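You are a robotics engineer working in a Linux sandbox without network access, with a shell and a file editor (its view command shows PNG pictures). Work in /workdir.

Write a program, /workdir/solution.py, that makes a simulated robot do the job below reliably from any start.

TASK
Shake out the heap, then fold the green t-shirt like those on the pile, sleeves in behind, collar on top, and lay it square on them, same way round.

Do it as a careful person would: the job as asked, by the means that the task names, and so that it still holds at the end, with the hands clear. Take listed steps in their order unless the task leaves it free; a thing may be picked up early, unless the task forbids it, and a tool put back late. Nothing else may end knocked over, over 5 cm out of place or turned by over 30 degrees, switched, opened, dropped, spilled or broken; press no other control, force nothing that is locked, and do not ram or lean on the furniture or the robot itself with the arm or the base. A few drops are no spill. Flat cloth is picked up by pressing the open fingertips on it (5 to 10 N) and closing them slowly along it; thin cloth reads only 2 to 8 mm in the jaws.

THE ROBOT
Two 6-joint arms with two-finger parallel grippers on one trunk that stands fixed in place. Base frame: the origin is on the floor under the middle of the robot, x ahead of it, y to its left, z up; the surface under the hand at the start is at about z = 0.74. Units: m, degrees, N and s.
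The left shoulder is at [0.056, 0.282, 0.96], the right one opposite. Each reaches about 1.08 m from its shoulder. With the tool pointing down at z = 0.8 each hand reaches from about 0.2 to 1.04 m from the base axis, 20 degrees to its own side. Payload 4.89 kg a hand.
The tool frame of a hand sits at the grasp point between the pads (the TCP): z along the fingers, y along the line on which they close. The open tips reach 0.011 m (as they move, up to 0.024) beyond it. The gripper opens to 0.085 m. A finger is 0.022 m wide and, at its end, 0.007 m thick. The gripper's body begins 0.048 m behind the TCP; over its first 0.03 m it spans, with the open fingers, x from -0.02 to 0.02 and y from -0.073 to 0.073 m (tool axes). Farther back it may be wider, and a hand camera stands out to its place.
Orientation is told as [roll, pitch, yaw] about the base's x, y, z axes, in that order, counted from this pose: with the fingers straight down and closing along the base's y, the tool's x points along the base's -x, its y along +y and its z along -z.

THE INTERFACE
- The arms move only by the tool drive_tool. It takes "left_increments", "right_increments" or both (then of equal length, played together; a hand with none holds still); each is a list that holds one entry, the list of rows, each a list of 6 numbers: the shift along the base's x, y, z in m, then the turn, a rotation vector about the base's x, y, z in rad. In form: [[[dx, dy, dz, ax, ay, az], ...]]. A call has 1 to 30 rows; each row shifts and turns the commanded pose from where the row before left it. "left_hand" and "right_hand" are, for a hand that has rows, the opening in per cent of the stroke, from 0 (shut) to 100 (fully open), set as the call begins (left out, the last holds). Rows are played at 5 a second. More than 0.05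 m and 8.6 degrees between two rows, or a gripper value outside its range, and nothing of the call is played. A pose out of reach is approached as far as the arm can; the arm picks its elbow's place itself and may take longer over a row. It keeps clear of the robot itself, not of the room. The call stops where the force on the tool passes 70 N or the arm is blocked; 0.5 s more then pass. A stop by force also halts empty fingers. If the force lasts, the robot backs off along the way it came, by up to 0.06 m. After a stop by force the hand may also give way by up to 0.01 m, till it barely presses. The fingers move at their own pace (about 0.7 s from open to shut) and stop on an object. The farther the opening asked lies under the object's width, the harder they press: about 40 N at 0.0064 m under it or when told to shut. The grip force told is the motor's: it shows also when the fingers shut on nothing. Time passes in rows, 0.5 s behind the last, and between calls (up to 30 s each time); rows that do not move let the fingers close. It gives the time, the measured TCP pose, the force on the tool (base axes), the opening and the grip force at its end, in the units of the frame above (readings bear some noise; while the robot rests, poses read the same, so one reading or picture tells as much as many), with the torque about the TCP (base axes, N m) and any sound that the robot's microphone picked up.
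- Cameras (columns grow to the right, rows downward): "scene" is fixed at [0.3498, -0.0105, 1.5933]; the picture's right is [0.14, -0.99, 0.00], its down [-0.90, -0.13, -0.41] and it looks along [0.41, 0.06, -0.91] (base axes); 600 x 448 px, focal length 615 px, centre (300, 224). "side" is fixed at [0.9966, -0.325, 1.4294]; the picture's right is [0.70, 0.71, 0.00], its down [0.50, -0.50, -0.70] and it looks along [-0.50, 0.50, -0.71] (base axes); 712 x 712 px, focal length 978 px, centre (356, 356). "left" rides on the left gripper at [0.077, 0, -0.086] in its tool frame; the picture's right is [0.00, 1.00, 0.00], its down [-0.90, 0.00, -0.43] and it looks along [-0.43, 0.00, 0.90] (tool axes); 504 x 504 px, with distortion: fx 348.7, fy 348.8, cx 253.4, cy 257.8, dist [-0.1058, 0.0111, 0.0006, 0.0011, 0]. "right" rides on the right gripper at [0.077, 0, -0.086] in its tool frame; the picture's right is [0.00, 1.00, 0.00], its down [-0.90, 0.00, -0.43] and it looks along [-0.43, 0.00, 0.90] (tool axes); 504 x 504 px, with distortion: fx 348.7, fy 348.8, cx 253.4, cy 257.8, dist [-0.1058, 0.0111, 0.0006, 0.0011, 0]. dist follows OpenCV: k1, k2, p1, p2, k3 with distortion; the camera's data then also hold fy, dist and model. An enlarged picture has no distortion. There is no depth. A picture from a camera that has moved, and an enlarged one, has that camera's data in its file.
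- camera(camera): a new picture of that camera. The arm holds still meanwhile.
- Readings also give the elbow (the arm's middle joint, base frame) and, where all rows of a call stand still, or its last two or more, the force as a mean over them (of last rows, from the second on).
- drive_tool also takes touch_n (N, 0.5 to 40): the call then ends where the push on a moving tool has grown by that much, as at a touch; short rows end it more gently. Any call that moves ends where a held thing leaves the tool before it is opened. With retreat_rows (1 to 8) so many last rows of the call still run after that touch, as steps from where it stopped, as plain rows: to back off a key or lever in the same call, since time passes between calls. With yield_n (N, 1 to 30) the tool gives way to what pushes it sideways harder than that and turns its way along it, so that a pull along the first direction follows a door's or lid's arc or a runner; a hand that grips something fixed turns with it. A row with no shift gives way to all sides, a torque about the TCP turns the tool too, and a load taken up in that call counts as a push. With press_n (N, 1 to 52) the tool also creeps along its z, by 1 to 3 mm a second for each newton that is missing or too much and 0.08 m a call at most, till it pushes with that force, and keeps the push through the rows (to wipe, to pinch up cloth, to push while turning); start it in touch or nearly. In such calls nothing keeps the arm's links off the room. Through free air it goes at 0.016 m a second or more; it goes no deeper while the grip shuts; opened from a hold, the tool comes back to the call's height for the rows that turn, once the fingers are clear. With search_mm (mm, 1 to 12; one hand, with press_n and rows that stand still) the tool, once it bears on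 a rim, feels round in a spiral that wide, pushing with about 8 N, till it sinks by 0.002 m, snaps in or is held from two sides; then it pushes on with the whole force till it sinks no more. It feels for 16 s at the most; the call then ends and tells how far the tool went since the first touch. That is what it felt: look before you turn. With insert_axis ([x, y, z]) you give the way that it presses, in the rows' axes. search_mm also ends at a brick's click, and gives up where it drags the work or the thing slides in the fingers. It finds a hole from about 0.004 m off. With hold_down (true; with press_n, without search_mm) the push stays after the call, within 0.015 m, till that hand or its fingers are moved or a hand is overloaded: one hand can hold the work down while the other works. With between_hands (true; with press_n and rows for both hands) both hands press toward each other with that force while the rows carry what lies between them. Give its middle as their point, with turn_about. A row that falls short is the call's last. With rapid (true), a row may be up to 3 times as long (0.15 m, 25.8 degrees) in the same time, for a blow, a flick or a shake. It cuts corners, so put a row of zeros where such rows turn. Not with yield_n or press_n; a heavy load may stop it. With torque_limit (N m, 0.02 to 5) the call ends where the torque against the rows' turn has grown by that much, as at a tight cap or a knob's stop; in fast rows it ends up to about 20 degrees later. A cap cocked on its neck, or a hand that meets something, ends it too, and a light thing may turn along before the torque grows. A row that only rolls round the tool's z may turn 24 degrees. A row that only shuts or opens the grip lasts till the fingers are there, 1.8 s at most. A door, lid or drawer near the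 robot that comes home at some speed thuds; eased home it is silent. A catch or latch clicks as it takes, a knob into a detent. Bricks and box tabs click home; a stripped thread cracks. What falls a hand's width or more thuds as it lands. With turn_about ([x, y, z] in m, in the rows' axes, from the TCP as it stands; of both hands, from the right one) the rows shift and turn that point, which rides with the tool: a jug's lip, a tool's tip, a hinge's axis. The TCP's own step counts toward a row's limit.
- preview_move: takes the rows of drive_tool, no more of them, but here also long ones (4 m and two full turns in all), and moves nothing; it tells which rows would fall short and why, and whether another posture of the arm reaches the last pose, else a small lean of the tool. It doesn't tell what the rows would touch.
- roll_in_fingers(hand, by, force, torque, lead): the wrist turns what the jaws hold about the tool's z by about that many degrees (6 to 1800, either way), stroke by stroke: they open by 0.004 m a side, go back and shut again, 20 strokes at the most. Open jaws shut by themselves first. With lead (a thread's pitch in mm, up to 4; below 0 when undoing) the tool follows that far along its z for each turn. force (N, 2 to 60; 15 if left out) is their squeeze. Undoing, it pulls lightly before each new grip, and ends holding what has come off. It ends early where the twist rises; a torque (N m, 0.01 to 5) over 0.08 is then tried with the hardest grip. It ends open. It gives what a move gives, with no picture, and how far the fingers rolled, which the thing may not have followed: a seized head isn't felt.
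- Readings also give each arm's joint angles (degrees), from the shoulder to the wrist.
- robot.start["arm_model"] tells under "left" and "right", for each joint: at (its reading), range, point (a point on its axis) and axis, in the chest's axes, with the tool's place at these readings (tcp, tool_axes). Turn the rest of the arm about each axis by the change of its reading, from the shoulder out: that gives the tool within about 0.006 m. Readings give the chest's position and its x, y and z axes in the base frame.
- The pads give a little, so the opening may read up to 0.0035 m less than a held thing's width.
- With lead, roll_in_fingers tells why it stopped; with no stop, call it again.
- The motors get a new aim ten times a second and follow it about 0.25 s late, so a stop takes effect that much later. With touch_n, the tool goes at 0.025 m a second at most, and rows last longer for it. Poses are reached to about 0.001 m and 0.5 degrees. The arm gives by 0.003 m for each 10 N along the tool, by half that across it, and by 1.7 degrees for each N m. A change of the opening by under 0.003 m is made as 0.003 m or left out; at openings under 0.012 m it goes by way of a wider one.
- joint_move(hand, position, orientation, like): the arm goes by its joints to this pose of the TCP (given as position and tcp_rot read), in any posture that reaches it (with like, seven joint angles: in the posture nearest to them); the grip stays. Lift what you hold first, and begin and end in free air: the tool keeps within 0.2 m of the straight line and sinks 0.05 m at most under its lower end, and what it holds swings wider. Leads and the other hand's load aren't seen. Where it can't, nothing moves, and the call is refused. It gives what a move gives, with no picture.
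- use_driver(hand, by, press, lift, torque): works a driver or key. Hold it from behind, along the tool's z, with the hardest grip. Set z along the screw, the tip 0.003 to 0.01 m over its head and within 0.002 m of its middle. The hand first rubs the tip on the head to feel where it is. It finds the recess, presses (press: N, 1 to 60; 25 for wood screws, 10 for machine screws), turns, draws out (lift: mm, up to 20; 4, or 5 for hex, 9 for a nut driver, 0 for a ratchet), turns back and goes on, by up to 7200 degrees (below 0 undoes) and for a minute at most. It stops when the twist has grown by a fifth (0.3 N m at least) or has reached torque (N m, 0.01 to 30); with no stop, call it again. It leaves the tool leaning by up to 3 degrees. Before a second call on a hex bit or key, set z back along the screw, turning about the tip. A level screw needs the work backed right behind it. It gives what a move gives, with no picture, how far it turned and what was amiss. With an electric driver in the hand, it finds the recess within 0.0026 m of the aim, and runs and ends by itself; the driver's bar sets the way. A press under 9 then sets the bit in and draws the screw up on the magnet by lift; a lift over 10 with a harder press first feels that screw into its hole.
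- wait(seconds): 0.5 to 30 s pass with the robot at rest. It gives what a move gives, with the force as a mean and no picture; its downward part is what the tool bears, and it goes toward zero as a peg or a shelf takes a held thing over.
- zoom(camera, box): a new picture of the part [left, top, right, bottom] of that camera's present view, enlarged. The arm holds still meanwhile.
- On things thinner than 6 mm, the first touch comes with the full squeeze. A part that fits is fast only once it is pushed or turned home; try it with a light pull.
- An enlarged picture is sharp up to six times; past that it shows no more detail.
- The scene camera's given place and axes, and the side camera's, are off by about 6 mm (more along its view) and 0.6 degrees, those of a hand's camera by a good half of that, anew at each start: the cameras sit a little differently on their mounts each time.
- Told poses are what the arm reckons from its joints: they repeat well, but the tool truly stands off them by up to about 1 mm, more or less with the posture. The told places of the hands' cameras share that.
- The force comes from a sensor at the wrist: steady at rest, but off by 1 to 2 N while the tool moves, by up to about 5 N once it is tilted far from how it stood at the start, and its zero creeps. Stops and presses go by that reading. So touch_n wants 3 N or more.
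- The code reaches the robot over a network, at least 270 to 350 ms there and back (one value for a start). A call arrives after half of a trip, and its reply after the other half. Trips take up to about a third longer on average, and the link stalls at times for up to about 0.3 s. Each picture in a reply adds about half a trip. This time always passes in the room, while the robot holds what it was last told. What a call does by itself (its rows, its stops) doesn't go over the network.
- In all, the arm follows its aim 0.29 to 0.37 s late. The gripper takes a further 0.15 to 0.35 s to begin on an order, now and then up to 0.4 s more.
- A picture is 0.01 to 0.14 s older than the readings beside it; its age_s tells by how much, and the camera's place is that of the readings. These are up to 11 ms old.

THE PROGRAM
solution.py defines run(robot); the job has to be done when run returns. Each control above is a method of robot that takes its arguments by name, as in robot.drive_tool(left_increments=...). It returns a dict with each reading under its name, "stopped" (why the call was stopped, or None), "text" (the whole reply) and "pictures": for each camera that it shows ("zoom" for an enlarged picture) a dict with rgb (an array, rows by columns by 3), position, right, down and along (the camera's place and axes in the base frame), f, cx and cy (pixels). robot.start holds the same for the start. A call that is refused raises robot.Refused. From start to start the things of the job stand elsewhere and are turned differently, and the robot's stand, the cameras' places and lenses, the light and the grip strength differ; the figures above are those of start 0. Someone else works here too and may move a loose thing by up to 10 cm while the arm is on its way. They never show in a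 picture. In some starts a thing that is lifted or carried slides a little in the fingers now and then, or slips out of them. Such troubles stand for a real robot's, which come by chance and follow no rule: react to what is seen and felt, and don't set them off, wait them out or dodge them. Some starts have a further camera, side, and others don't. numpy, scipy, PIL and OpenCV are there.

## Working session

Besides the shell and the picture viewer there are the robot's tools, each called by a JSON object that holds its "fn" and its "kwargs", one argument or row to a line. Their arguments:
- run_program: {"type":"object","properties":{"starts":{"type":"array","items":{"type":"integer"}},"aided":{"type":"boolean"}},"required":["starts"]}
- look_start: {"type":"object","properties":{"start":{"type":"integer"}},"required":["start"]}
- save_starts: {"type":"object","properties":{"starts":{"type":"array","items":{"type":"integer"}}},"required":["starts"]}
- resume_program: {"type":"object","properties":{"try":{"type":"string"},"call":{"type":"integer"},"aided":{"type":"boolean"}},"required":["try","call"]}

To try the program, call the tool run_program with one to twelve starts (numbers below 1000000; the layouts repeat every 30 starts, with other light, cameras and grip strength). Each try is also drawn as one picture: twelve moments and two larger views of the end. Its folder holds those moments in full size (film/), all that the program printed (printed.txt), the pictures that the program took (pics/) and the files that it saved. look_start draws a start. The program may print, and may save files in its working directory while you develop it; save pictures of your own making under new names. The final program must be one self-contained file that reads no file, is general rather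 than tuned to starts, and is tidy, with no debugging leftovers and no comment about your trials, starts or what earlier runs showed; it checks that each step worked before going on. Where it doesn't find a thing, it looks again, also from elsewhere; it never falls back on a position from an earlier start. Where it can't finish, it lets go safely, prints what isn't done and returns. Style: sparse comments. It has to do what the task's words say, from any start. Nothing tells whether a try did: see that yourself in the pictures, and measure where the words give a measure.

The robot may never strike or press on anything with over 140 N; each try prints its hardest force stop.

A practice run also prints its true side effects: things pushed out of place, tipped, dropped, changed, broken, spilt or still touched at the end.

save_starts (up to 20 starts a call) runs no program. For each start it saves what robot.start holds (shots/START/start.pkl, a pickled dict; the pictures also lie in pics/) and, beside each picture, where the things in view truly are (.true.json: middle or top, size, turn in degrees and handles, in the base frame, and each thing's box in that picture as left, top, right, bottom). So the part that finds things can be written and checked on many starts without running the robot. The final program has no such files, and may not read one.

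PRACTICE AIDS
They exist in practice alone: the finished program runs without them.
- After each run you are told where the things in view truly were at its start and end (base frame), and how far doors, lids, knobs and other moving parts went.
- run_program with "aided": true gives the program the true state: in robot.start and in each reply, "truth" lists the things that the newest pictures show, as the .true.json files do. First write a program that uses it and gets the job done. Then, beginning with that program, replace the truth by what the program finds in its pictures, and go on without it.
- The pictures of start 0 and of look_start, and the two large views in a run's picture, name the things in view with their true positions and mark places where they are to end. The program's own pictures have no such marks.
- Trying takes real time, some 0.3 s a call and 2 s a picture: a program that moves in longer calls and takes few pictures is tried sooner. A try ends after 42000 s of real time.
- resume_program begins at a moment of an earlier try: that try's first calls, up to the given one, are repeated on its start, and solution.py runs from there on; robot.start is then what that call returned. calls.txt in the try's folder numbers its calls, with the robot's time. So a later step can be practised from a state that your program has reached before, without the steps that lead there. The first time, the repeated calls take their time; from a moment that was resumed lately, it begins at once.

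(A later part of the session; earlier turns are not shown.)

```bash
cd /workdir && cat src/c_job.py
```

```text
# ---- Handling ----

PARK = {"left": pose([0.5, 0.42], 1.05), "right": pose([0.5, -0.33], 1.05)}
SEARCH = np.array([[0.66, 0.14], [0.62, -0.28], [0.42, 0.1], [0.4, -0.35], [0.85, 0.2], [0.82, -0.25], [0.65, 0.42]])
UPRIGHT = FREE * [8, 8, 8, 1, 1, 1, 1]
OPEN = 0.085
EMPTY = 0.001
ALL_LAYERS = 0.005
HALF_FINGER = 0.011
TOLERANCE = 0.025
TIME_LIMIT = 1200
REFOLD_TIME = 500
# The folded sides spring out a little while the shirt hangs, so they are folded in that much farther.
SPRING = 0.004
FOLD_INSET = 0.02
FOLD_OPENING = 0.06
FOLD_SHIFT = (0.021, 0.015)
DRAG = 0.015
PAT_OPENING = 0.063
PATS = ((0.005, 0.014), (0.012, 0.024))


def look_pose(hand, spot, z, height, yaw):
    """Puts the hand's camera over the spot, as far as the arm reaches, and aims it there."""
    base = BASES[HANDS.index(hand)]
    reach = np.sqrt(0.78 ** 2 - (z + height + 0.156 - base[2]) ** 2) + 0.03
    out = spot - 0.03 * direction(yaw) - base[:2]
    eye = base[:2] + out * min(1, reach / np.linalg.norm(out))
    lean = np.degrees(np.arctan((spot - eye) / height)) - (17 if height > 0.5 else 12) * direction(yaw)
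    q = pose(eye, z + height, yaw, lean)
    q[:3] += tool_axes(q) @ [-0.077, 0, 0.086 + TIP]
    return q


def closing_yaw(closing, near=10):
    return near + wrap(heading(closing) - 90 - near, 180)


def reach_along(hand, start, axis, limit):
    """How far from the start a hand gets along the axis within that distance of its base."""
    offset = start - BASES[HANDS.index(hand), :2]
    return np.sqrt(max(0, limit ** 2 - (offset @ left_of(axis)) ** 2)) - offset @ axis


class Hold:
    """Both hands on the cloth, moved as one: turned about the vertical and tilted forward."""

    def __init__(self, arms, splay=0):
        left, right = arms.poses
        self.at, self.z = (left[:2] + right[:2]) / 2, (left[2] + right[2]) / 2
        self.width, self.turn = np.linalg.norm(left[:2] - right[:2]), wrap(heading(left - right) - 90)
        self.tilt, self.splay, self.yaws = 0, splay, arms.poses[:, 5] - self.turn

    def state(self):
        return np.r_[self.at, self.z, self.width, self.turn, self.tilt]

    def to(self, pace=0.047, rows=0, **goal):
        """The legs that lead to the changed state."""
        begin = self.state()
        vars(self).update(goal)
        count = max(1, int(np.ceil(abs(self.turn - begin[4]) / 20)))
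        timing = {"rows": rows / count} if rows else {"pace": pace}
        legs = []
        for x, y, z, width, turn, tilt in np.linspace(begin, self.state(), count + 1)[1:]:
            across = {h: SIDE[h] * direction(turn + 90) for h in HANDS}
            legs.append(timing | {h: (pose([x, y] + width / 2 * across[h], z, yaw + turn,
                                           tilt * direction(turn) - self.splay * across[h]), HELD)
                                  for h, yaw in zip(HANDS, self.yaws)})
        return legs


class Job:
    def __init__(self, robot):
        self.arms = Arms(robot)
        self.spot = SEARCH[0]
        self.edge = self.pile = self.pile_top = self.body = self.last_lay = self.laid = None
        self.camera_shift = {h: np.zeros(3) for h in HANDS}
        self.shaken = False
        self.folds = self.misses = 0

    def look(self, hand, spot, z, height, yaw=0):
        other = HANDS[hand == "left"]
        self.arms.move({hand: (look_pose(hand, spot, z, height, yaw), FREE), other: (PARK[other], FREE), "pace": FAST},
                       jaws={hand: OPEN})
        camera = self.arms.picture(hand)
        return View(camera | {"position": camera["position"] + self.camera_shift[hand] * (yaw == 0)}, z)

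    def find(self, hand, pick, guess, z, height):
        """Looks, from other places too, till the thing is seen whole."""
        for spot in (guess, *sorted(SEARCH, key=lambda s: np.linalg.norm(s - guess))):
            for _ in range(3):
                thing = pick(self.look(hand, spot, z, height))
                if thing is None:
                    break
                if thing.whole and np.linalg.norm(thing.centre - spot) < 0.12:
                    return thing
                spot, height = thing.centre, min(0.6, height + 0.05)
        raise Trouble("the %s is not to be seen" % pick.__name__)

    def find_shirt(self):
        shirt = self.find("left", View.shirt, self.spot, TABLE + 0.006 + 0.003 * bool(self.folds), 0.56)
        self.spot = shirt.centre
        return shirt

    def survey(self):
        """Measures the pile and the table's near edge."""
        top = self.find("right", View.pile, SEARCH[1], TABLE + 0.04, 0.55)
        self.edge = top.view.near_edge()
        height = 0.42 + 0.02 * self.misses
        views = [self.look("right", top.centre + [0, shift], top.view.z, height) for shift in (-0.08, 0.08)]
        tops = [view.pile() for view in views]
        if not all(t is not None and t.whole for t in tops):
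            raise Trouble("the pile is not to be seen whole")
        z = height_between(*tops)
        top = View(views[1].camera, z).pile() if TABLE + 0.005 < z < TABLE + 0.15 else None
        if top is None:
            raise Trouble("the views of the pile do not agree")
        self.pile = Pile(top)

    def locate_pile(self):
        """Finds the pile anew, with the camera turned both ways so that its mounting error cancels."""
        self.pile = pile = Pile(self.find("right", View.pile, self.pile.centre, self.pile.z, 0.42))
        tops = [self.look("right", pile.centre, pile.z, 0.4, yaw).pile() for yaw in (-90, 90)]
        if all(top is not None and top.whole for top in tops):
            shift = np.mean([Pile(top).centre for top in tops], 0) - pile.centre
            if np.linalg.norm(shift) > TOLERANCE:
                raise Trouble("the pile has been moved")
            pile.centre += shift
            self.camera_shift["right"][:2] += shift

    def feel_pile(self):
        """The hand's height when its fingertips rest on the pile."""
        arms, q = self.arms, pose(self.pile.centre, self.pile.z + 0.03, heading(self.pile.axis) + 90)
        arms.move({"right": (raised(q, 0.06), LEVEL), "pace": FAST}, {"right": (q, LEVEL)}, jaws={"right": PAT_OPENING})
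        touched = arms.nudge({"right": -0.05 * UP}, 22, touch_n=4)
        height = arms.at["right"][2]
        arms.move({"right": (raised(q, 0.12), FREE), "pace": FAST})
        if not touched or height > self.pile.z + 0.025:
            raise Trouble("the pile is not felt where it is seen")
        return height

    def clear_of_pile(self):
        """The y from which the table is free to the left of the pile and its board."""
        pile = self.pile
        return pile.centre[1] + abs(pile.axis) @ [pile.width / 2 + 0.03, pile.length / 2 + 0.02]

    def within_reach(self, wishes, high):
        """The poses, leaning as the arms need it, in which the fingers come down at the wished places."""
        way = [{h: (raised(wishes[h], high + 0.04) if h in wishes else PARK[h], FREE) for h in HANDS},
               {h: (raised(q, high), UPRIGHT) for h, q in wishes.items()}, {h: (q, LEVEL) for h, q in wishes.items()}]
        aims = {h: q for h, q in zip(HANDS, route(self.arms.poses, way)[-1]) if h in wishes}
        if max(np.linalg.norm(q[:3] - wishes[h][:3]) for h, q in aims.items()) > 0.008:
            raise Trouble("the cloth is out of reach")
        return {h: raised(q, HALF_FINGER * np.sin(np.radians(np.hypot(*q[3:5])))) for h, q in aims.items()}

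    def pinch(self, wishes, opening, shirt=None, gather=None, edgeward=None, force=7, high=0.1):
        """Pinches the cloth with each hand at its pose; with a shirt given, first sees that it has not moved.

        With edgeward, a hand that has not caught all layers tries again that much nearer to the edge.
        """
        arms, aims = self.arms, self.within_reach(wishes, high)
        idle = {h: (PARK[h], FREE) for h in HANDS if h not in wishes}
        for q in aims.values():
            q[:2] += 0.006 * q[3:5] / max(np.hypot(*q[3:5]), 10)
        arms.move({h: (raised(q, high), FREE) for h, q in aims.items()} | idle | {"pace": FAST},
                  jaws={h: opening for h in aims})
        for hand, q in aims.items() if shirt is not None and self.misses < 2 else ():
            view = View(arms.picture(hand), shirt.view.z)
            near = view.seen & (np.linalg.norm(GRID - q[:2], axis=-1) < 0.05)
            if (view.green != shirt.cloth)[near].sum() > 0.3 * near.sum():
                raise Trouble("the shirt has been moved")
        for attempt in range(3):
            arms.move(*[{"rows": 3}][:attempt], {h: (raised(q, 0.03), LEVEL) for h, q in aims.items()} | {"pace": 0.06},
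                      {h: (raised(q, 0.008), LEVEL) for h, q in aims.items()} | {"rows": 2},
                      jaws={h: opening * (1 + attempt / 3) for h in aims})
            arms.nudge({h: np.r_[q[:2] - arms.at[h][:2], -0.004] for h, q in aims.items()}, 2, 1, press_n=force)
            shut = {h: 0 for h in aims}
            if gather:
                arms.nudge({h: np.r_[gather[h], 0] for h in aims}, 4, 1, jaws=shut, press_n=force)
            if max(arms.opening(h) for h in aims) > 0.015:
                arms.nudge({}, 1, jaws=shut, press_n=force)
            aims = {h: q for h, q in aims.items() if arms.opening(h) < (ALL_LAYERS if edgeward else EMPTY)}
            if not aims:
                return
            for hand, q in aims.items() if edgeward else ():
                q[:2] += edgeward[hand]
            force, edgeward = 10, None
        raise Trouble("the fingers do not get hold of the cloth")

    def forget(self):
        """Drops what was known of how the shirt lay, as it is lifted."""
        self.folds, self.last_lay, self.laid = 0, None, None

    def check_grip(self):
        if min(self.arms.opening(h) for h in HANDS) < EMPTY:
            raise Trouble("the cloth slipped out of the fingers")

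    def carry(self, *legs):
        self.arms.move(*legs)
        self.check_grip()

    def let_go(self, opening, back=0.0):
        """Opens the hands and takes those that are low out of the cloth, first back along the fingers."""
        out = {h: raised(q, 0.02 if back else 0.07) - np.r_[back * tool_axes(q)[:, 2], 0, 0, 0]
               for h, q in self.arms.at.items() if q[2] < TABLE + 0.2}
        self.arms.move({"rows": 3}, {h: (q, HELD) for h, q in out.items()},
                       {h: (raised(q, 0.1), FREE * [3, 3, 3, 1, 1, 1, 1]) for h, q in out.items()} | {"pace": FAST},
                       jaws={h: opening for h in HANDS})

    def draw_aside(self, hand):
        """Lets the shirt hang from one hand and draws it out on the free part of the table."""
        arms, other = self.arms, HANDS[hand == "left"]
        x, y = max(self.edge + 0.2, 0.62), self.clear_of_pile() + 0.12
        start, end = np.array([[x, y], [x, y + 0.42]])[::SIDE[hand]]
        q, free, aside = arms.at[hand], arms.at[other], PARK[other].copy()
        aside[1] = SIDE[other] * max(SIDE[other] * aside[1], SIDE[other] * q[1] + 0.28)
        arms.move({"rows": 3}, {other: (pose(free, max(free[2], 0.92), free[5], free[3:5]), HELD)},
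                  {other: (aside, FREE), "pace": FAST}, jaws={other: OPEN})
        self.forget()
        self.spot = (start + end) / 2
        arms.move({hand: (pose(q, 1.25, q[5]), FREE), other: (aside, FREE), "pace": 0.07},
                  {hand: (pose(start, 1.25, q[5]), FREE), "pace": 0.07}, {"rows": 3},
                  {hand: (pose(end, TABLE + 0.03, q[5]), HELD)})
        self.let_go(0.045)

    def put_down(self):
        """Frees the hands after a mishap, laying down what one of them still holds."""
        for hand, q in self.arms.at.items():
            if EMPTY < self.arms.opening(hand) < 0.02 and q[2] > TABLE + 0.04:
                return self.draw_aside(hand)
        self.let_go(0.045)

    def fetch(self, guess):
        """Takes the shirt with the nearer hand, from the pile too, and draws it out on the free table."""
        pile, hand = self.pile, "right" if guess[1] < max(0, self.clear_of_pile()) else "left"
        shirt = self.find(hand, View.shirt, guess, pile.z + 0.01, 0.5)
        distance, depth = pile.distance(shirt.points), CELL * ndi.distance_transform_edt(shirt.mask)[shirt.mask]
        on_pile = (distance < -0.025) & (depth > 0.012)
        if on_pile.any():
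            places = shirt.points[on_pile]
            point, z = places[np.argmax(pile.offsets(places) @ [1, 0.5])], pile.z + 0.025
        else:
            room = np.min([depth, distance - 0.035, shirt.points[:, 0] - self.edge], axis=0)
            point, z = shirt.points[np.argmax(room)], TABLE + 0.025
        self.pinch({hand: pose(point, z, heading(pile.axis))}, 0.03)
        self.draw_aside(hand)

    def stretch(self, hold):
        """Draws the hands apart till the cloth between them is taut."""
        arms, across = self.arms, np.r_[direction(hold.turn + 90), 0]
        room = max(0, 0.56 - hold.width) / 2
        arms.nudge({h: SIDE[h] * room * across for h in HANDS}, int(room / 0.01) + 1, touch_n=3.3)
        self.check_grip()
        hold.width = np.linalg.norm(arms.at["left"][:3] - arms.at["right"][:3]) - 0.012

    def corners_to_take(self, shirt):
        """Two corners of the cloth, each with the way the fingers are to close."""
        ends = [(tip - 0.006 * outward, outward) for tip, outward in shirt.corners()
                if self.pile.distance(tip) > 0.06 and tip[0] > self.edge + 0.02]
        pairs = [(a, b) for a, b in itertools.combinations(ends, 2) if np.linalg.norm(a[0] - b[0]) > 0.1]
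        if not pairs:
            raise Trouble("the shirt shows no corners to take")
        if self.last_lay is None:
            pairs.sort(key=lambda pair: -np.linalg.norm(pair[0][0] - pair[1][0]))
        else:
            # What hung lowest is a true corner; it is taken with the newer of the last two.
            way, kept = self.last_lay
            pairs = [sorted(pair, key=lambda end: end[0] @ way) for pair in pairs]
            pairs.sort(key=lambda pair: pair[0][0] @ way + np.linalg.norm(pair[1][0] - kept))
        return pairs[self.misses // 2 % len(pairs)]

    def shake_out(self, shirt, hem):
        """Takes the shirt by two ends, shakes it and draws it out on the table, face up if its face is known."""
        sleeves = shirt.sleeves(hem) if self.misses < 3 else None
        ends = sleeves or self.corners_to_take(shirt)
        left, right = sorted(ends, key=lambda end: -end[0] @ direction(50))
        faces_robot = sleeves and (left is ends[0]) == shirt.face_up
        near = 10 + 0.8 * wrap(heading(left[0] - right[0]) - 90) * bool(sleeves)
        self.pinch({h: pose(point, TABLE + 0.003, closing_yaw(closing, near))
                    for h, (point, closing) in zip(HANDS, (left, right))}, 0.042, shirt, high=0.16)
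        free = self.clear_of_pile()
        if faces_robot:
            start, turn, way = np.array([max(self.edge + 0.05, 0.5), max(free + 0.27, 0.02)]), 0, direction(0)
        else:
            start, turn, way = np.array([max(self.edge + 0.19, 0.66), max(free + 0.08, 0.02)]), -100, direction(80)
        hold = Hold(self.arms)
        self.forget()
        self.carry(*hold.to(z=0.85), *hold.to(0.07, z=1.0, turn=0.7 * hold.turn),
                   *hold.to(0.07, at=np.array([min(start[0], 0.7), max(start[1], free + 0.1)]), z=1.12, turn=-10))
        self.stretch(hold)
        taut, legs = hold.width, []
        for _ in range(2):
            legs += hold.to(rows=1, z=1.19, width=taut) + [{"rows": 1}]
            legs += hold.to(rows=1, z=1.09, width=0.9 * taut) + [{"rows": 1}]
        self.carry(*legs, *hold.to(rows=4 + abs(turn + 10) / 22, at=start, turn=turn, width=0.92 * taut))
        self.carry(*[leg for run, z in ((0.01, 1.04), (0.31, 0.765)) for leg in hold.to(at=start + run * way, z=z)])
        self.shaken, self.laid, self.spot = True, "face up" if sleeves else None, start + 0.17 * way
        self.last_lay = way, self.arms.at["left" if left is ends[0] else "right"][:2]
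        self.let_go(0.045)

    def spread(self, shirt, hem):
        """Takes the shirt by its hem's corners and lays it flat, the collar away from the robot."""
        across = unit(hem[0] - hem[1])
        axis, opening = -left_of(across), 0.034
        self.pinch({h: pose(corner - SIDE[h] * (opening / 2 - 0.002) * across + 0.007 * axis, TABLE + 0.003, heading(axis))
                    for h, corner in zip(HANDS, hem)}, opening, shirt,
                   gather={h: -SIDE[h] * (opening / 2 - 0.003) * across for h in HANDS})
        hold = Hold(self.arms)
        self.forget()
        near = max(self.edge + 0.025, 0.48)
        y = max(self.clear_of_pile() + (0.2 if self.pile.centre[0] < near + 0.145 else 0.24), 0.0)
        far = near + min(0.36, reach_along("right", np.array([near, y - hold.width / 2]), direction(0), 1.01))
        self.carry(*hold.to(at=hold.at + 0.02 * axis, z=0.84),
                   *hold.to(0.07, at=hold.at + 0.06 * axis, z=1.0, turn=0.85 * hold.turn),
                   *hold.to(0.07, at=(3 * hold.at + [far - 0.18, y]) / 4, z=1.15, turn=0.75 * hold.turn, tilt=9),
                   *hold.to(0.07, at=np.array([far - 0.18, y]), z=1.19, turn=0, tilt=35), {"rows": 3})
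        # The swing throws the collar out beyond the hands' reach.
        swing = ((far, 1.19, 3), (far, 1.165, 1), (far - 0.03, 1.08, 1), (far - 0.1, 0.99, 1))
        self.carry(*[leg for x, z, rows in swing for leg in hold.to(rows=rows, at=np.array([x, y]), z=z)],
                   *hold.to(0.07, at=np.array([near + 0.12, y]), z=0.86, tilt=31),
                   *hold.to(at=np.array([near + 0.03, y]), z=0.775, tilt=26),
                   *hold.to(0.03, at=np.array([near, y]), z=0.757, tilt=25))
        self.laid, self.spot = "flat", np.array([near + 0.21, y])
        self.let_go(0.04, back=0.03)

    def is_spread(self, shirt, hem):
        """Whether the shirt lies flat at its full length, square to the robot and clear of the pile."""
        across = hem[0] - hem[1]
        axis = -left_of(unit(across))
        collar, darkness = shirt.collar(axis)
        offset = collar - hem.mean(0)
        return (shirt.face_up and axis[0] > 0.95 and darkness > 0.02 and offset @ axis > 1.28 * np.linalg.norm(across)
                and abs(offset @ left_of(axis)) < 0.03 and hem[:, 0].min() > self.edge
                and self.pile.distance(shirt.points).min() > 0.01)

    def is_folded(self, shirt):
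        """Whether the sides that were folded under run straight beside the collar, with nothing sticking out."""
        axis = shirt.long_axis()
        collar, darkness = shirt.collar(axis)
        length = -shirt.span(collar, axis)[0]
        if not (shirt.face_up and darkness > 0.015 and axis[0] > 0.9 and length > 1.9 * self.pile.length):
            return False
        levels = np.linspace(0.04, length - 0.025, 12)
        reach = np.array([shirt.span(collar - k * axis, left_of(axis)) for k in levels])[:, ::-1] * [1, -1]
        errors = reach[:, :self.folds] - (self.pile.width / 2 - SPRING)
        return -0.045 < errors.sum(1).min() and errors.sum(1).max() < 0.03 and abs(errors).max() < 0.045

    def fold_side(self, shirt, axis):
        """Folds the next side under, sleeve and all: lifts it along the fold line and lays it down outward."""
        side = -1 if self.folds else 1
        collar = shirt.collar(axis)[0]
        waist = collar + (shirt.span(collar, axis)[0] + 0.05) * axis
        edges = shirt.span(waist, left_of(axis))
        if not self.folds:
            self.body = np.ptp(edges)
        waist = waist + (edges[0] + self.body / 2) * left_of(axis)
        axis = unit(collar - waist)
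        outward = side * left_of(axis)
        waist = waist + (self.pile.width / 2 - SPRING - 0.004 * (side > 0)) * outward
        low, high = shirt.span(waist, axis, 0.01)
        low = max(low + 0.009, (self.edge + 0.012 - waist[0]) / axis[0])
        self.pinch({h: pose(waist + k * axis, TABLE + 0.003, heading(axis)) for h, k in zip(HANDS, (high - 0.014, low))},
                   0.036, shirt)
        grips = dict(self.arms.at)

        def leg(inward, height, tilt, pace):
            return {h: (pose(q[:2] - inward * outward, TABLE + height, q[5], q[3:5] - tilt * outward), HELD)
                    for h, q in grips.items()} | {"pace": pace}

        self.carry(leg(0.02, 0.05, 0, 0.047), leg(0.12, 0.15, 0, 0.047), {"rows": 2}, leg(0.09, 0.13, 8, 0.035),
                   leg(0.04, 0.055, 21, 0.035), leg(-0.003, 0.017, 25, 0.02))
        self.folds += 1
        self.let_go(0.028, back=0.035)

    def stack(self, strip):
        """Picks the strip up where it is to fold, so that it doubles, and lays it on the pile."""
        self.locate_pile()
        pile, top, axis = self.pile, self.feel_pile(), strip.long_axis()
        fold = strip.collar(axis)[0] - (pile.length + 0.002) * axis
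        fold, axis, width = strip.middle_line(fold, axis, np.linspace(-0.16, 0.16, 12))
        across = {h: SIDE[h] * left_of(axis) for h in HANDS}
        self.pinch({h: pose(fold + (width / 2 - FOLD_INSET) * across[h], TABLE + 0.007, heading(axis) - 90 * SIDE[h],
                            -8 * across[h]) for h in HANDS}, FOLD_OPENING, strip,
                   edgeward={h: 0.008 * across[h] for h in HANDS}, force=8)
        hold = Hold(self.arms, splay=18)
        self.forget()
        tilt = np.clip(300 * (np.linalg.norm(pile.centre - BASES[1, :2]) - 0.365), 0, 30)
        near = pile.centre - (pile.length / 2 - np.interp(tilt, [0, 30], FOLD_SHIFT)) * pile.axis
        far = min(pile.length + DRAG, reach_along("left", near + hold.width / 2 * left_of(pile.axis), pile.axis, 1.085))
        reach = np.linalg.norm(near + far * pile.axis + hold.width / 2 * left_of(pile.axis) - BASES[0, :2])
        far_tilt = min(25, tilt + 10) + np.interp(reach, [1.03, 1.08], [0, 23])
        self.carry(*hold.to(at=hold.at + 0.005 * axis, z=0.8), *hold.to(at=hold.at + 0.01 * axis, z=0.95),
                   *hold.to(z=top + 0.247, tilt=10),
                   *hold.to(at=near + far * pile.axis, z=top + 0.237, turn=heading(pile.axis), tilt=far_tilt), {"rows": 2})
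        self.carry(*hold.to(0.03, at=near + (far - 0.005) * pile.axis, z=top + 0.197),
                   *hold.to(0.03, at=near + (far - 0.04) * pile.axis, z=top + 0.169),
                   *hold.to(0.035, at=near + 0.045 * pile.axis, z=top + 0.055, tilt=0.9 * tilt),
                   *hold.to(0.02, at=near + 0.008 * pile.axis, z=top + 0.031, tilt=tilt))
        self.spot, self.pile_top = pile.centre, top
        self.let_go(0.03 if tilt > 20 else 0.055, back=0.04)

    def pat(self, along, depth):
        """Pushes both sides of the folded shirt inward, to that depth inside the pile's edges."""
        pile = self.pile
        outward = {h: SIDE[h] * left_of(pile.axis) for h in HANDS}
        aims = self.within_reach({h: pose(pile.centre + along * pile.axis + (pile.width / 2 + HALF_FINGER - depth) * outward[h],
                                          self.pile_top + 0.006, heading(pile.axis) - 90 * SIDE[h], -8 * outward[h])
                                  for h in HANDS}, 0.12)

        def leg(out, height, weight, pace):
            return {h: (raised(q, height) + np.r_[out * outward[h], 0, 0, 0, 0], weight) for h, q in aims.items()} | {"pace": pace}

        self.arms.move(leg(depth + 0.045, 0.12, FREE, FAST), jaws={h: PAT_OPENING for h in HANDS})
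        self.arms.move(leg(depth + 0.045, 0.002, LEVEL, 0.05), leg(0.005, 0, LEVEL, 0.014), leg(0, 0, LEVEL, 0.01), {"rows": 1})
        self.arms.move(leg(depth + 0.03, 0.003, LEVEL, 0.02), leg(depth + 0.045, 0.13, UPRIGHT, 0.07))

    def square_up(self):
        """Pats in the sides where they stand out over the pile; returns the shirt as it then lies."""
        pile = self.pile
        for allowed, depth in (*PATS, (np.inf, 0)):
            packet = self.find("right", View.shirt, pile.centre, pile.z + 0.028, 0.42)
            along, across = pile.offsets(packet.points).T
            over = abs(across) - pile.width / 2
            if not allowed < np.percentile(over, 99.5) < 0.05:
                return packet
            self.pat(np.clip(along[over > allowed].mean() - 0.01, -0.05, 0.038), depth)

    def flaw(self, packet):
        """What is amiss with the shirt on the pile, if anything."""
        pile, view = self.pile, packet.view
        low, high = np.percentile(pile.offsets(packet.points), [0.5, 99.5], axis=0)
        collar, darkness = packet.collar(pile.axis)
        bare = view.seen & (np.linalg.norm(view.chroma - pile.colour, axis=-1) < 0.17)
        if abs(high - low - pile.size).max() > TOLERANCE:
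            return "the shirt is not folded to the pile's size"
        if max(abs([high, -low] - pile.size / 2).max(), bare.sum() * CELL ** 2 / 2 / pile.length) > TOLERANCE:
            return "the shirt is off the pile's edges"
        if packet.area < 0.8 * np.prod(high - low):
            return "the shirt is not folded square"
        sides = np.array([packet.span(pile.centre + k * pile.axis, left_of(pile.axis))
                          for k in np.linspace(low[0] + 0.02, high[0] - 0.02, 20)]) * [-1, 1]
        if (sides.max(0) - np.median(sides, 0)).max() > 0.018:
            return "a part of the shirt sticks out"
        if not packet.face_up or darkness < 0.01 or abs(pile.offsets(collar)[1] - (high + low)[1] / 2) > 0.03:
            return "the collar is not in the middle on top"
        if packet.creases(collar) > 1.6e-4:
            return "the shirt is creased"
        return None

    def step(self):
        """Does what the shirt needs next, as the pictures show it; tells whether that was to lay it on the pile."""
        if self.pile is None:
            self.survey()
        shirt = self.find_shirt()
        astray = self.pile.distance(shirt.points).min() < -0.025 or shirt.centre[1] < self.clear_of_pile()
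        if astray or self.misses in (5, 8):
            self.fetch(shirt.centre)
            return False
        if self.folds and (self.misses > 2 or not self.is_folded(shirt)):
            self.folds = 0
        if self.folds == 2:
            self.stack(shirt)
            return True
        hem = None if self.folds else shirt.hem()
        axis = shirt.long_axis() if hem is None else -left_of(unit(hem[0] - hem[1]))
        # A shirt that was just laid face up may have its collar end lying over the print.
        ready = hem is not None and self.shaken and (shirt.face_up or self.laid == "face up")
        if self.folds or (ready and self.laid == "flat" and self.misses < 2 and self.is_spread(shirt, hem)):
            self.fold_side(shirt, axis)
        elif ready and self.laid != "flat" and self.misses < 4 and -60 < heading(axis) < 110:
            self.spread(shirt, hem)
        else:
            self.shake_out(shirt, hem)
        return False

    def do(self):
        """Works till the shirt lies neatly on the pile; returns what is left undone, if anything."""
        undone = "the shirt is not folded"
        while self.misses < 10 and self.arms.reading["t"] < TIME_LIMIT:
            try:
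                if self.step():
                    undone = self.flaw(self.square_up())
                    if undone is None or self.arms.reading["t"] > TIME_LIMIT - REFOLD_TIME:
                        break
                    print("Folding it anew:", undone)
                    undone = "the shirt is not folded"
                self.misses = 0
            except (Trouble, self.arms.robot.Refused) as trouble:
                print("Trying again:", trouble)
                self.misses += 1
                try:
                    self.put_down()
                except (Trouble, self.arms.robot.Refused):
                    self.arms.nudge({}, 4, jaws={h: OPEN for h in HANDS})
        return undone


def run(robot):
    undone = Job(robot).do()
    print("Done: the shirt lies folded on the pile." if undone is None else "Not done: %s." % undone)
```

```bash
cd /workdir && cat src/a_arm.py
```

```text
"""Shakes out a t-shirt, folds it and lays it on the pile of folded ones."""
import itertools

import cv2
import numpy as np
from scipy import ndimage as ndi
from scipy.spatial.transform import Rotation

HANDS = ("left", "right")
SIDE = {"left": 1, "right": -1}
UP = np.array([0.0, 0.0, 1.0])
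TOOL_DOWN = np.diag([-1.0, 1.0, -1.0])
TABLE = 0.74
TIP = 0.022
FAST = 0.12


class Trouble(Exception):
    """A step did not work out."""


def unit(v):
    return np.asarray(v, float) / np.linalg.norm(v)


def heading(v):
    return np.degrees(np.arctan2(v[1], v[0]))


def direction(degrees):
    return np.array([np.cos(np.radians(degrees)), np.sin(np.radians(degrees))])


def left_of(v):
    return np.array([-v[1], v[0]])


def wrap(degrees, period=360):
    return (degrees + period / 2) % period - period / 2


# ---- Arm model and path planning ----
# A pose is (x, y, z, lean x, lean y, yaw): the fingertips' place, the angles by which
# the fingers point toward +x and +y, and the turn about them.

BASES = np.array([[0.06, 0.42, 0.96], [0.06, -0.42, 0.96]])
BALLS = np.array([.015, .027, .027, .035, .027, .043, .043, .043, .045, .045, .045, .045, .045,
                  .045, .045, .042, .042, .042, .042, .058, .058, .058, .053, .053, .053, .053,
                  .062, .065, .07])
STEP = np.array([0.01, 0.01, 0.01, 5.0, 5.0, 5.0])
FREE = np.array([0.7, 0.7, 0.7, 0.3, 0.3, 0.2, 0.0])
HELD = np.array([12.0, 12.0, 12.0, 0.5, 0.5, 0.4, 0.0])
LEVEL = np.array([30.0, 30.0, 30.0, 0.5, 0.5, 1.2, 300.0])
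EXACT = np.array([30.0, 30.0, 30.0, 30.0, 30.0, 30.0, 0.0])


def tool_axes(q):
    flat = q.reshape(-1, 6)
    lean = Rotation.from_rotvec(flat[:, [4, 3, 3]] * [1, -1, 0], degrees=True)
    yaw = Rotation.from_rotvec(flat[:, 5:] * UP, degrees=True)
    return ((lean * yaw).as_matrix() @ TOOL_DOWN).reshape(q.shape[:-1] + (3, 3))


def measured_pose(reading, hand):
    turn = Rotation.from_euler("xyz", reading[hand + "_tcp_rot"], degrees=True)
    fingers = turn.apply(-UP)
    tip = np.array(reading[hand + "_position"]) + TIP * fingers
    sideways = np.hypot(*fingers[:2]) + 1e-9
    lean = fingers[:2] / sideways * np.degrees(np.arctan2(sideways, -fingers[2]))
    yaw = (Rotation.from_rotvec([-lean[1], lean[0], 0], degrees=True) * turn).as_rotvec(degrees=True)[2]
    ahead = arm_heading(hand, tip)
    return np.r_[tip, lean, ahead + wrap(yaw - ahead)]


def arm_heading(hand, point):
    return heading(point[:2] - BASES[HANDS.index(hand), :2]) + 10 * SIDE[hand]


def arm_shape(q):
    """For poses (..., 2, 6): tool axes, stretch of the arms, wrist rolls and balls that cover them."""
    axes = tool_axes(q)
    x, y, z = axes[..., 0], axes[..., 1], axes[..., 2]
    tip = q[..., :3]
    wrist = tip - (0.242 + TIP) * z
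    out = wrist - BASES
    sides = np.array([1, -1])
    offset = np.arcsin(np.minimum(1, 0.134 / np.hypot(out[..., 0], out[..., 1])))
    azimuth = np.arctan2(out[..., 1], out[..., 0]) + sides * offset
    normal = np.stack([-np.sin(azimuth), np.cos(azimuth), 0 * azimuth], -1)
    inward = -sides[:, None] * normal
    link = np.cross(z, normal)
    bend = np.linalg.norm(link, axis=-1)
    link /= bend[..., None]
    roll = np.degrees(np.arctan2((np.cross(link, x) * z).sum(-1), -(x * link).sum(-1)))
    roll = wrap(roll - q[..., 5] + np.degrees(azimuth)) + q[..., 5] - np.degrees(azimuth)
    joint = wrist - 0.1 * link - 0.134 * inward
    stretch = np.linalg.norm(joint - BASES, axis=-1)
    line = (joint - BASES) / stretch[..., None]
    span = np.clip(stretch, 0.1, 0.812)[..., None]
    along = (span ** 2 + 0.425 ** 2 - 0.392 ** 2) / (2 * span)
    upper = along * line + np.sqrt(np.maximum(0, 0.425 ** 2 - along ** 2)) * np.cross(line, normal)
    elbow = BASES + upper
    balls = [tip - 0.02 * z, tip - 0.075 * z + 0.035 * y, tip - 0.075 * z - 0.035 * y,
             tip - 0.118 * z + 0.08 * x, tip - 0.14 * z - 0.05 * x]
    balls += [wrist + k * z for k in (0.135, 0.09, 0.045, -0.02)]
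    balls += [wrist - k * link for k in (-0.01, 0.05, 0.11)]
    balls += [joint + k * inward for k in (0.09, 0.04, -0.013)]
    balls += [joint + k * (elbow - joint) for k in (0.17, 0.36, 0.55, 0.74)]
    balls += [elbow + k * inward for k in (0.027, 0.09, 0.147)]
    balls += [BASES + k * upper + 0.138 * inward for k in (0.82, 0.64, 0.46, 0.28)]
    balls += [BASES + 0.15 * inward, BASES + 0.05 * inward, BASES - 0.09 * UP + 0 * inward]
    return axes, stretch, roll, bend, np.stack(balls, -2)


def distances(a, b):
    squares = (a * a).sum(-1)[..., None] + (b * b).sum(-1)[..., None, :] - 2 * a @ b.swapaxes(-1, -2)
    return np.sqrt(np.maximum(squares, 0))


def gaps(balls):
    """Gaps between the arms, between each hand and its own upper arm, and to the camera's mast."""
    between = distances(balls[..., 0, :, :], balls[..., 1, :, :]) - BALLS - BALLS[:, None]
    own = distances(balls[..., :12, :], balls[..., 23:, :]) - BALLS[23:] - BALLS[:12, None]
    mast = np.hypot(balls[..., 0] - 0.02, balls[..., 1]) - BALLS - 0.04
    return np.concatenate([g.reshape(balls.shape[:-3] + (-1,)) for g in (between, own, mast)], -1)


def faults(q, level):
    """How far poses are from being reachable, clear of the table and clear of each other."""
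    axes, stretch, roll, bend, balls = arm_shape(q)
    low = (balls[..., 1:, 2] - BALLS[1:]).min(-1)
    tight = np.linalg.norm(balls[..., 9, :2] - BASES[:, :2], axis=-1)
    over = np.concatenate([700 * (stretch - 0.79), 700 * (0.17 - stretch), 700 * (0.2 - tight), abs(roll) - 160,
                           900 * (TABLE + 0.012 - low), 60 * (0.45 - bend)], -1)
    crowd = 500 * np.sqrt((np.maximum(0, 0.05 - gaps(balls)) ** 2).sum(-1))
    return np.concatenate([np.maximum(0, over), crowd[..., None], level * axes[..., 2, 1]], -1)


def relax(wish, weight, guess):
    """The poses (n, 2, 6) nearest to the wished ones that the arms can take, and their cost."""
    n = len(wish)
    pull = weight[..., :6].reshape(n, 12).copy()
    pull[0] = 1e3
    slope = np.kron(np.diff(np.eye(n), axis=0), np.diag(np.tile([1.0, 1.0, 1.0, 1.2, 1.2, 1.0], 2)))
    spring = np.diag(pull.ravel() ** 2) + slope.T @ slope
    probes = np.vstack([np.zeros(12), 0.02 * np.eye(12)])[:, None]

    def poses(shift):
        return wish + shift.reshape(shift.shape[:-1] + (2, 6)) * STEP

    def residual(shift):
        return faults(poses(shift), weight[..., 6]) * (np.arange(n) > 0)[:, None]

    def cost(shift):
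        return shift.ravel() @ spring @ shift.ravel() + (residual(shift) ** 2).sum()

    shift, damping = ((guess - wish) / STEP).reshape(n, 12), 1.0
    best = cost(shift)
    for _ in range(40):
        if best < 0.05:
            break
        r = residual(shift + probes)
        jacobian = (r[1:] - r[0]).transpose(1, 2, 0) / 0.02
        matrix, gradient = spring.copy(), spring @ shift.ravel()
        for i, j in enumerate(jacobian):
            block = slice(12 * i, 12 * i + 12)
            matrix[block, block] += j.T @ j
            gradient[block] += j.T @ r[0, i]
        for _ in range(7):
            trial = shift - np.linalg.solve(matrix + damping * np.eye(12 * n), gradient).reshape(n, 12)
            value = cost(trial)
            if value < best:
                break
            damping = 5 * damping + 0.1
        else:
            break
        gain, shift, best, damping = best - value, trial, value, damping / 4
        if gain < 0.004 * best:
            break
    return poses(shift), best


def is_safe(poses):
    """Whether no pose is much nearer to a limit than allowed, or than the first one is."""
    excess = faults(poses, 0).max(-1)
    return excess.max() < max(14, excess[0] + 2)


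def route(start, legs):
    """Poses, one a row, through the legs.

    A leg maps hands to (pose, weights) and may give its "pace" (m a row) or its "rows".
    """
    wish, weight, timing = [start], [np.stack([EXACT] * 2)], []
    firm = np.stack([HELD] * 2)
    for leg in legs:
        begin = wish[-1]
        goal = np.stack([leg[h][0] if h in leg else begin[i] for i, h in enumerate(HANDS)])
        loose = firm
        firm = np.stack([leg[h][1] if h in leg else firm[i] for i, h in enumerate(HANDS)])
        count = max(1, int(np.ceil(abs((goal - begin) / STEP / [8, 8, 8, 4, 4, 6]).max())))
        for k in range(1, count + 1):
            wish.append(begin + (goal - begin) * k / count)
            weight.append(firm if k == count else np.minimum(firm, loose))
            timing.append((leg.get("pace", FAST if "rows" in leg else 0.047), leg.get("rows", 0) / count))
    wish, weight, found = np.array(wish), np.array(weight), []
    for lean in (None, [[0, 0], [0, 0]], [[0, -35], [0, 15]]):
        guess = wish.copy()
        if lean is not None:
            guess[1:, :, 3:5] = lean
        knots, cost = relax(wish, weight, guess)
        found.append((cost + 1e4 * (not is_safe(rows_along(knots, timing))), knots))
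        if found[-1][0] < 12 * len(wish):
            break
    cost, knots = min(found, key=lambda entry: entry[0])
    if cost >= 1e4:
        raise Trouble("the arms cannot take that way")
    return rows_along(knots, timing)


def steps_between(poses):
    """The TCPs' shifts and turns from pose to pose."""
    axes = tool_axes(poses)
    turns = axes[1:] @ axes[:-1].swapaxes(-1, -2)
    turns = Rotation.from_matrix(turns.reshape(-1, 3, 3)).as_rotvec().reshape(-1, 2, 3)
    return np.concatenate([np.diff(poses[..., :3] - TIP * axes[..., 2], axis=0), turns], -1)


def rows_along(knots, timing):
    """Poses, one a row, that run along the knots."""
    steps = steps_between(knots)
    shift = np.linalg.norm(steps[..., :3], axis=-1).max(1)
    turn = np.degrees(np.linalg.norm(steps[..., 3:], axis=-1)).max(1)
    pace, least = np.array(timing).T
    need = np.max([shift / pace, turn / np.where(pace > 0.05, 15.0, 7.8), least + 1e-6], axis=0)
    clock = np.r_[0, np.cumsum(need)]
    times = np.linspace(0, clock[-1], max(1, int(np.ceil(clock[-1] - 0.01))) + 1)
    flat = knots.reshape(len(knots), 12)
    return np.stack([np.interp(times, clock, column) for column in flat.T], -1).reshape(-1, 2, 6)


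def pose(point, z, yaw=0.0, lean=(0.0, 0.0)):
    return np.r_[point[:2], z, lean, yaw]


def raised(q, height):
    return q + np.r_[0, 0, height, 0, 0, 0]


class Arms:
    def __init__(self, robot):
        self.robot = robot
        self.note(robot.start)

    def note(self, reading):
        self.reading = reading
        self.poses = np.stack([measured_pose(reading, h) for h in HANDS])
        self.at = dict(zip(HANDS, self.poses))

    def opening(self, hand):
        return self.reading[hand + "_opening"]

    def play(self, poses, jaws, **options):
        """Runs through the poses; jaws maps hands to openings in m."""
        rows = steps_between(poses)
        used = [h for i, h in enumerate(HANDS) if h in jaws or abs(rows[:, i].cumsum(0)).max() > 5e-4] or HANDS
        if np.linalg.norm(rows[..., :3], axis=-1).max() > 0.0495 or np.linalg.norm(rows[..., 3:], axis=-1).max() > 0.149:
            options["rapid"] = True
        for first in range(0, len(rows), 30):
            call = {h + "_increments": [rows[first:first + 30, HANDS.index(h)].tolist()] for h in used}
            if first == 0:
                call.update({h + "_hand": min(100.0, w / 0.00085) for h, w in jaws.items()})
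            self.note(self.robot.drive_tool(**call, **options))
            if self.reading["stopped"]:
                break
        return self.reading["stopped"]

    def move(self, *legs, jaws=None):
        poses = route(self.poses, legs)
        stopped = self.play(poses, jaws or {})
        if stopped:
            raise Trouble(stopped)
        if np.linalg.norm(self.poses[:, :3] - poses[-1, :, :3], axis=-1).max() > 0.02:
            raise Trouble("a hand fell short of its aim")

    def nudge(self, shifts, rows, rest=0, jaws=None, **options):
        """Shifts hands in a straight line, for moves that end by touch or that press."""
        shift = np.array([np.r_[shifts.get(h, np.zeros(3)), 0, 0, 0] for h in HANDS])
        parts = np.minimum(1, np.arange(rows + rest + 1) / rows)
        return self.play(self.poses + parts[:, None, None] * shift, jaws or {}, **options)

    def picture(self, camera):
        return self.robot.camera(camera=camera)["pictures"][camera]
```

```bash
cd /workdir && cat src/b_see.py
```

```text
# ---- Seeing ----

CELL = 0.002
GRID = np.stack(np.meshgrid(np.arange(0.1, 1.26, CELL), np.arange(-0.76, 0.76, CELL), indexing="ij"), -1)
COLLAR_RADIUS = 0.058
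WIDEST_HEM = 0.328


def project(camera, points):
    d = points - np.asarray(camera["position"])
    depth = np.maximum(d @ np.asarray(camera["along"]), 1e-3)
    x, y = d @ np.asarray(camera["right"]) / depth, d @ np.asarray(camera["down"]) / depth
    k1, k2, p1, p2, k3 = camera.get("dist", np.zeros(5))
    r2 = np.minimum(x * x + y * y, 1.6)
    gain = 1 + r2 * (k1 + r2 * (k2 + r2 * k3))
    x, y = x * gain + 2 * p1 * x * y + p2 * (r2 + 2 * x * x), y * gain + p1 * (r2 + 2 * y * y) + 2 * p2 * x * y
    return camera["cx"] + camera["f"] * x, camera["cy"] + camera.get("fy", camera["f"]) * y


def sample(layer, points):
    index = np.clip(np.rint((points - GRID[0, 0]) / CELL).astype(int), 0, np.array(layer.shape[:2]) - 1)
    return layer[index[..., 0], index[..., 1]]


def patch(origin, axis, along, across):
    """A grid of points that spans the given ranges along an axis and to its left."""
    a, b = np.meshgrid(np.arange(*along, 2 * CELL), np.arange(*across, 2 * CELL))
    return origin + a.reshape(-1, 1) * axis + b.reshape(-1, 1) * left_of(axis)


def blobs(mask, least):
    """The connected parts of at least that area, the largest first."""
    labels, _ = ndi.label(ndi.binary_opening(mask))
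    areas = np.bincount(labels.ravel())[1:] * CELL ** 2
    return [labels == i + 1 for i in np.argsort(-areas) if areas[i] >= least]


class View:
    """A hand camera's picture laid flat on the plane at height z, its colours told against the table's."""

    def __init__(self, camera, z):
        self.camera, self.z = camera, z
        column, row = project(camera, np.concatenate([GRID, np.full(GRID.shape[:2] + (1,), z)], -1))
        smooth = cv2.GaussianBlur(camera["rgb"].astype(np.float32), (0, 0), 0.7)
        rgb = cv2.remap(smooth, column.astype(np.float32), row.astype(np.float32), cv2.INTER_LINEAR)
        across, down = abs(column / smooth.shape[1] - 0.5), row / smooth.shape[0]
        fingers = (down > 0.9) | ((across > 0.2) & (down > 0.59))
        self.seen = (across < 0.495) & (down > 0.005) & ~fingers
        self.light = np.log(rgb[..., 1] + 4)
        chroma = self.light[..., None] - np.log(rgb[..., ::2] + 4)
        grey = self.seen & (abs(chroma - [0.05, 0.08]).max(-1) < 0.13) & (rgb[..., 1] > 60)
        self.chroma = chroma - (np.median(chroma[grey], 0) if grey.any() else [0.05, 0.1])
        self.green = self.seen & (self.chroma[..., 0] > 0.27) & (self.chroma[..., 1] > -0.07)
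        self.table = self.seen & (abs(ndi.uniform_filter(self.chroma, (3, 3, 1))).max(-1) < 0.1) & (rgb[..., 1] > 45)

    def near_edge(self):
        """The x up to which the table is seen to come toward the robot."""
        top = blobs(self.table, 0)[0]
        return np.median(GRID[top.argmax(0)[top.sum(0) > 50], 0, 0])

    def shirt(self):
        """The largest piece of green cloth, with the bright print on it."""
        green = ndi.binary_opening(self.green)
        parts = blobs(ndi.binary_closing(green, iterations=5), 0.008)
        if not parts:
            return None
        hull = cv2.convexHull(np.argwhere(parts[0].T).astype(np.int32))
        inside = cv2.fillConvexPoly(np.zeros(green.shape, np.uint8), hull, 1) > 0
        red = self.light - self.chroma[..., 0]
        around = ndi.gaussian_filter(red * green, 10) / (ndi.gaussian_filter(1.0 * green, 10) + 1e-6)
        # Near saturation the print stands out less from the cloth around it.
        printed = ndi.binary_opening(inside & (red > np.clip(np.log(228), around + 0.72, around + 0.95)))
        return Garment(self, blobs(ndi.binary_closing(parts[0] | printed, iterations=3), 0)[0], green)

    def pile(self):
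        """The top of the pile: an evenly coloured oblong of the size of a folded shirt."""
        soft = ndi.gaussian_filter(self.chroma, (1.5, 1.5, 0))
        slope = np.linalg.norm(np.gradient(soft, axis=(0, 1)), axis=(0, -1))
        coloured = self.seen & ~self.green & (abs(soft).max(-1) > 0.13)
        for part in blobs(coloured & (slope < 0.012), 0.012):
            alike = np.linalg.norm(self.chroma - np.median(soft[part], 0), axis=-1) < 0.17
            top = Garment(self, blobs(alike & ndi.binary_dilation(part, iterations=10), 0)[0], alike)
            sides = cv2.minAreaRect(top.points.astype(np.float32))[1]
            if 0.1 < min(sides) and max(sides) < 0.33 and top.area > 0.7 * np.prod(sides):
                return top
        return None


class Garment:
    """A shirt as one view shows it."""

    def __init__(self, view, region, colour):
        self.view, self.cloth = view, region & colour
        self.mask = ndi.binary_fill_holes(region)
        self.points = GRID[self.mask]
        self.centre = self.points.mean(0)
        self.area = len(self.points) * CELL ** 2
        self.whole = view.seen[ndi.binary_dilation(self.mask, iterations=3)].all()
        self.face_up = (self.mask & ~colour).sum() * CELL ** 2 > 0.002

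    def span(self, origin, axis, band=0.005):
        """How far the outline reaches back and forth on the line along the axis."""
        offsets = self.points - origin
        reach = (offsets @ axis)[abs(offsets @ left_of(axis)) < band]
        if len(reach) < 5:
            raise Trouble("the shirt is not where it should be")
        return np.percentile(reach, [0.5, 99.5])

    def long_axis(self):
        """The direction of the outline's length, away from the robot."""
        box = cv2.boxPoints(cv2.minAreaRect(self.points.astype(np.float32)))
        axis = unit(max(box[1] - box[0], box[2] - box[1], key=np.linalg.norm))
        return axis if axis[0] > 0 else -axis

    def middle_line(self, origin, axis, levels):
        """The point beside the origin and the direction of the line midway between the sides, and the width."""
        sides = np.array([self.span(origin + k * axis, left_of(axis)) for k in levels])
        slope, shift = np.polyfit(levels, sides.mean(1), 1)
        return origin + shift * left_of(axis), unit(axis + slope * left_of(axis)), np.median(np.diff(sides))

    def corners(self):
        """The outline's convex corners, each with its outward direction."""
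        outline = max(cv2.findContours(self.mask.astype(np.uint8), cv2.RETR_EXTERNAL, cv2.CHAIN_APPROX_NONE)[0], key=len)
        found = []
        for column, row in cv2.approxPolyDP(outline, 0.007 / CELL, True)[:, 0]:
            tip = GRID[row, column]
            near = self.points[np.linalg.norm(self.points - tip, axis=1) < 0.025]
            if len(near) * CELL ** 2 < 0.47 * np.pi * 0.025 ** 2:
                outward = unit(tip - near.mean(0))
                found.append((near[np.argsort(near @ outward)[-3:]].mean(0), outward))
        return found

    def hem(self):
        """The hem's corners, left and right as seen toward the collar, if the body lies flat."""
        best, score = None, 0.95
        for (left, _), (right, _) in itertools.permutations(self.corners(), 2):
            half = np.linalg.norm(left - right) / 2
            if not 0.13 < half < 0.175:
                continue
            middle, axis = (left + right) / 2, -left_of(unit(left - right))
            body = patch(middle, axis, (0.015, 0.19), (0.02 - half, half - 0.02))
            around = (((-0.04, -0.02), (-half, half)), ((0, 0.15), (half + 0.035, half + 0.05)),
                      ((0, 0.15), (-half - 0.05, -half - 0.035)))
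            fit = sample(self.mask, body).mean() - max(sample(self.mask, patch(middle, axis, *a)).mean() for a in around)
            if fit > score:
                best, score = (middle, axis), fit
        if best is None:
            return None
        middle, axis = best
        lower = self.points[(self.points - middle) @ axis < 0.06]
        hem = np.array([lower[np.argsort(lower @ (s * left_of(axis) - axis))[-3:]].mean(0) for s in (1, -1)])
        return hem if np.linalg.norm(hem[0] - hem[1]) < WIDEST_HEM else None

    def collar(self, axis):
        """The centre of the collar seam's arc at the end that the axis points to, and how dark the arc is."""
        light = self.view.light
        seams = ndi.gaussian_filter(light, 4) - ndi.gaussian_filter(light, 1)
        seams = np.clip(seams, -0.04, 0.04) * ndi.binary_erosion(self.cloth, iterations=3)
        end = self.span(self.centre, axis, 0.06)[1]
        centres = patch(self.centre, axis, (end - 0.026, end + 0.018), (-0.07, 0.07))
        arc = direction(heading(-axis) + np.arange(-70, 71, 2.5)).T * COLLAR_RADIUS
        darkness = sample(seams, centres[:, None] + arc).mean(1)
        return centres[darkness > 0.9 * darkness.max()].mean(0) if darkness.max() > 0 else centres.mean(0), darkness.max()

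    def sleeves(self, hem):
        """A point on the left and on the right sleeve, each with the way toward the collar, if hem or collar show it."""
        if hem is not None:
            axis = -left_of(unit(hem[0] - hem[1]))
            waist = hem.mean(0) + 0.17 * axis
        elif self.face_up:
            collar, darkness = max((self.collar(direction(a)) for a in range(0, 360, 15)), key=lambda found: found[1])
            way = collar - GRID[self.mask & ~self.cloth].mean(0)
            if darkness < 0.028 or not 0.12 < np.linalg.norm(way) < 0.2:
                return None
            axis, waist = unit(way), collar - 0.2 * unit(way)
        else:
            return None
        upper = self.points[(self.points - waist) @ axis > 0]
        reach = upper @ left_of(axis)
        cuts = [upper[abs(reach - level) < 0.004] for level in (reach.max() - 0.025, reach.min() + 0.025)]
        return [(cut[np.argsort(cut @ axis)[len(cut) // 2]], axis) for cut in cuts]

    def creases(self, collar):
        """The area of the dark lines that folds cast on the cloth, away from the collar."""
        inner, light = 1.0 * ndi.binary_erosion(self.cloth, iterations=5), self.view.light
        around = ndi.gaussian_filter(light * inner, 4) / (ndi.gaussian_filter(inner, 4) + 1e-6)
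        away = np.linalg.norm(GRID - collar, axis=-1) > COLLAR_RADIUS + 0.008
        return inner[away & (light < around - 0.15)].sum() * CELL ** 2


class Pile:
    """The place, size, heading and colour of the pile's top shirt."""

    def __init__(self, top):
        self.z, self.colour = top.view.z, np.median(top.view.chroma[top.mask], 0)
        axis = max(top.long_axis(), -top.long_axis(), key=lambda a: top.collar(a)[1])
        middle, self.axis, self.width = top.middle_line(top.centre, axis, np.linspace(-0.07, 0.07, 8))
        back, front = top.span(middle, self.axis, 0.07)
        self.centre, self.length = middle + (back + front) / 2 * self.axis, front - back
        self.size = np.array([self.length, self.width])

    def offsets(self, points):
        """Places along the pile and across it, from its middle."""
        return (points - self.centre) @ np.array([self.axis, left_of(self.axis)]).T

    def distance(self, points):
        return (abs(self.offsets(points)) - self.size / 2).max(-1)


def height_between(first, second):
    """The height of a flat thing that two views show from different places."""
    eyes = np.array([g.view.camera["position"] for g in (first, second)])
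    rays = np.array([np.r_[g.centre, g.view.z] for g in (first, second)]) - eyes
    lengths = np.linalg.lstsq(rays.T * [1, -1], eyes[1] - eyes[0], rcond=None)[0]
    return (eyes + lengths[:, None] * rays)[:, 2].mean()
```

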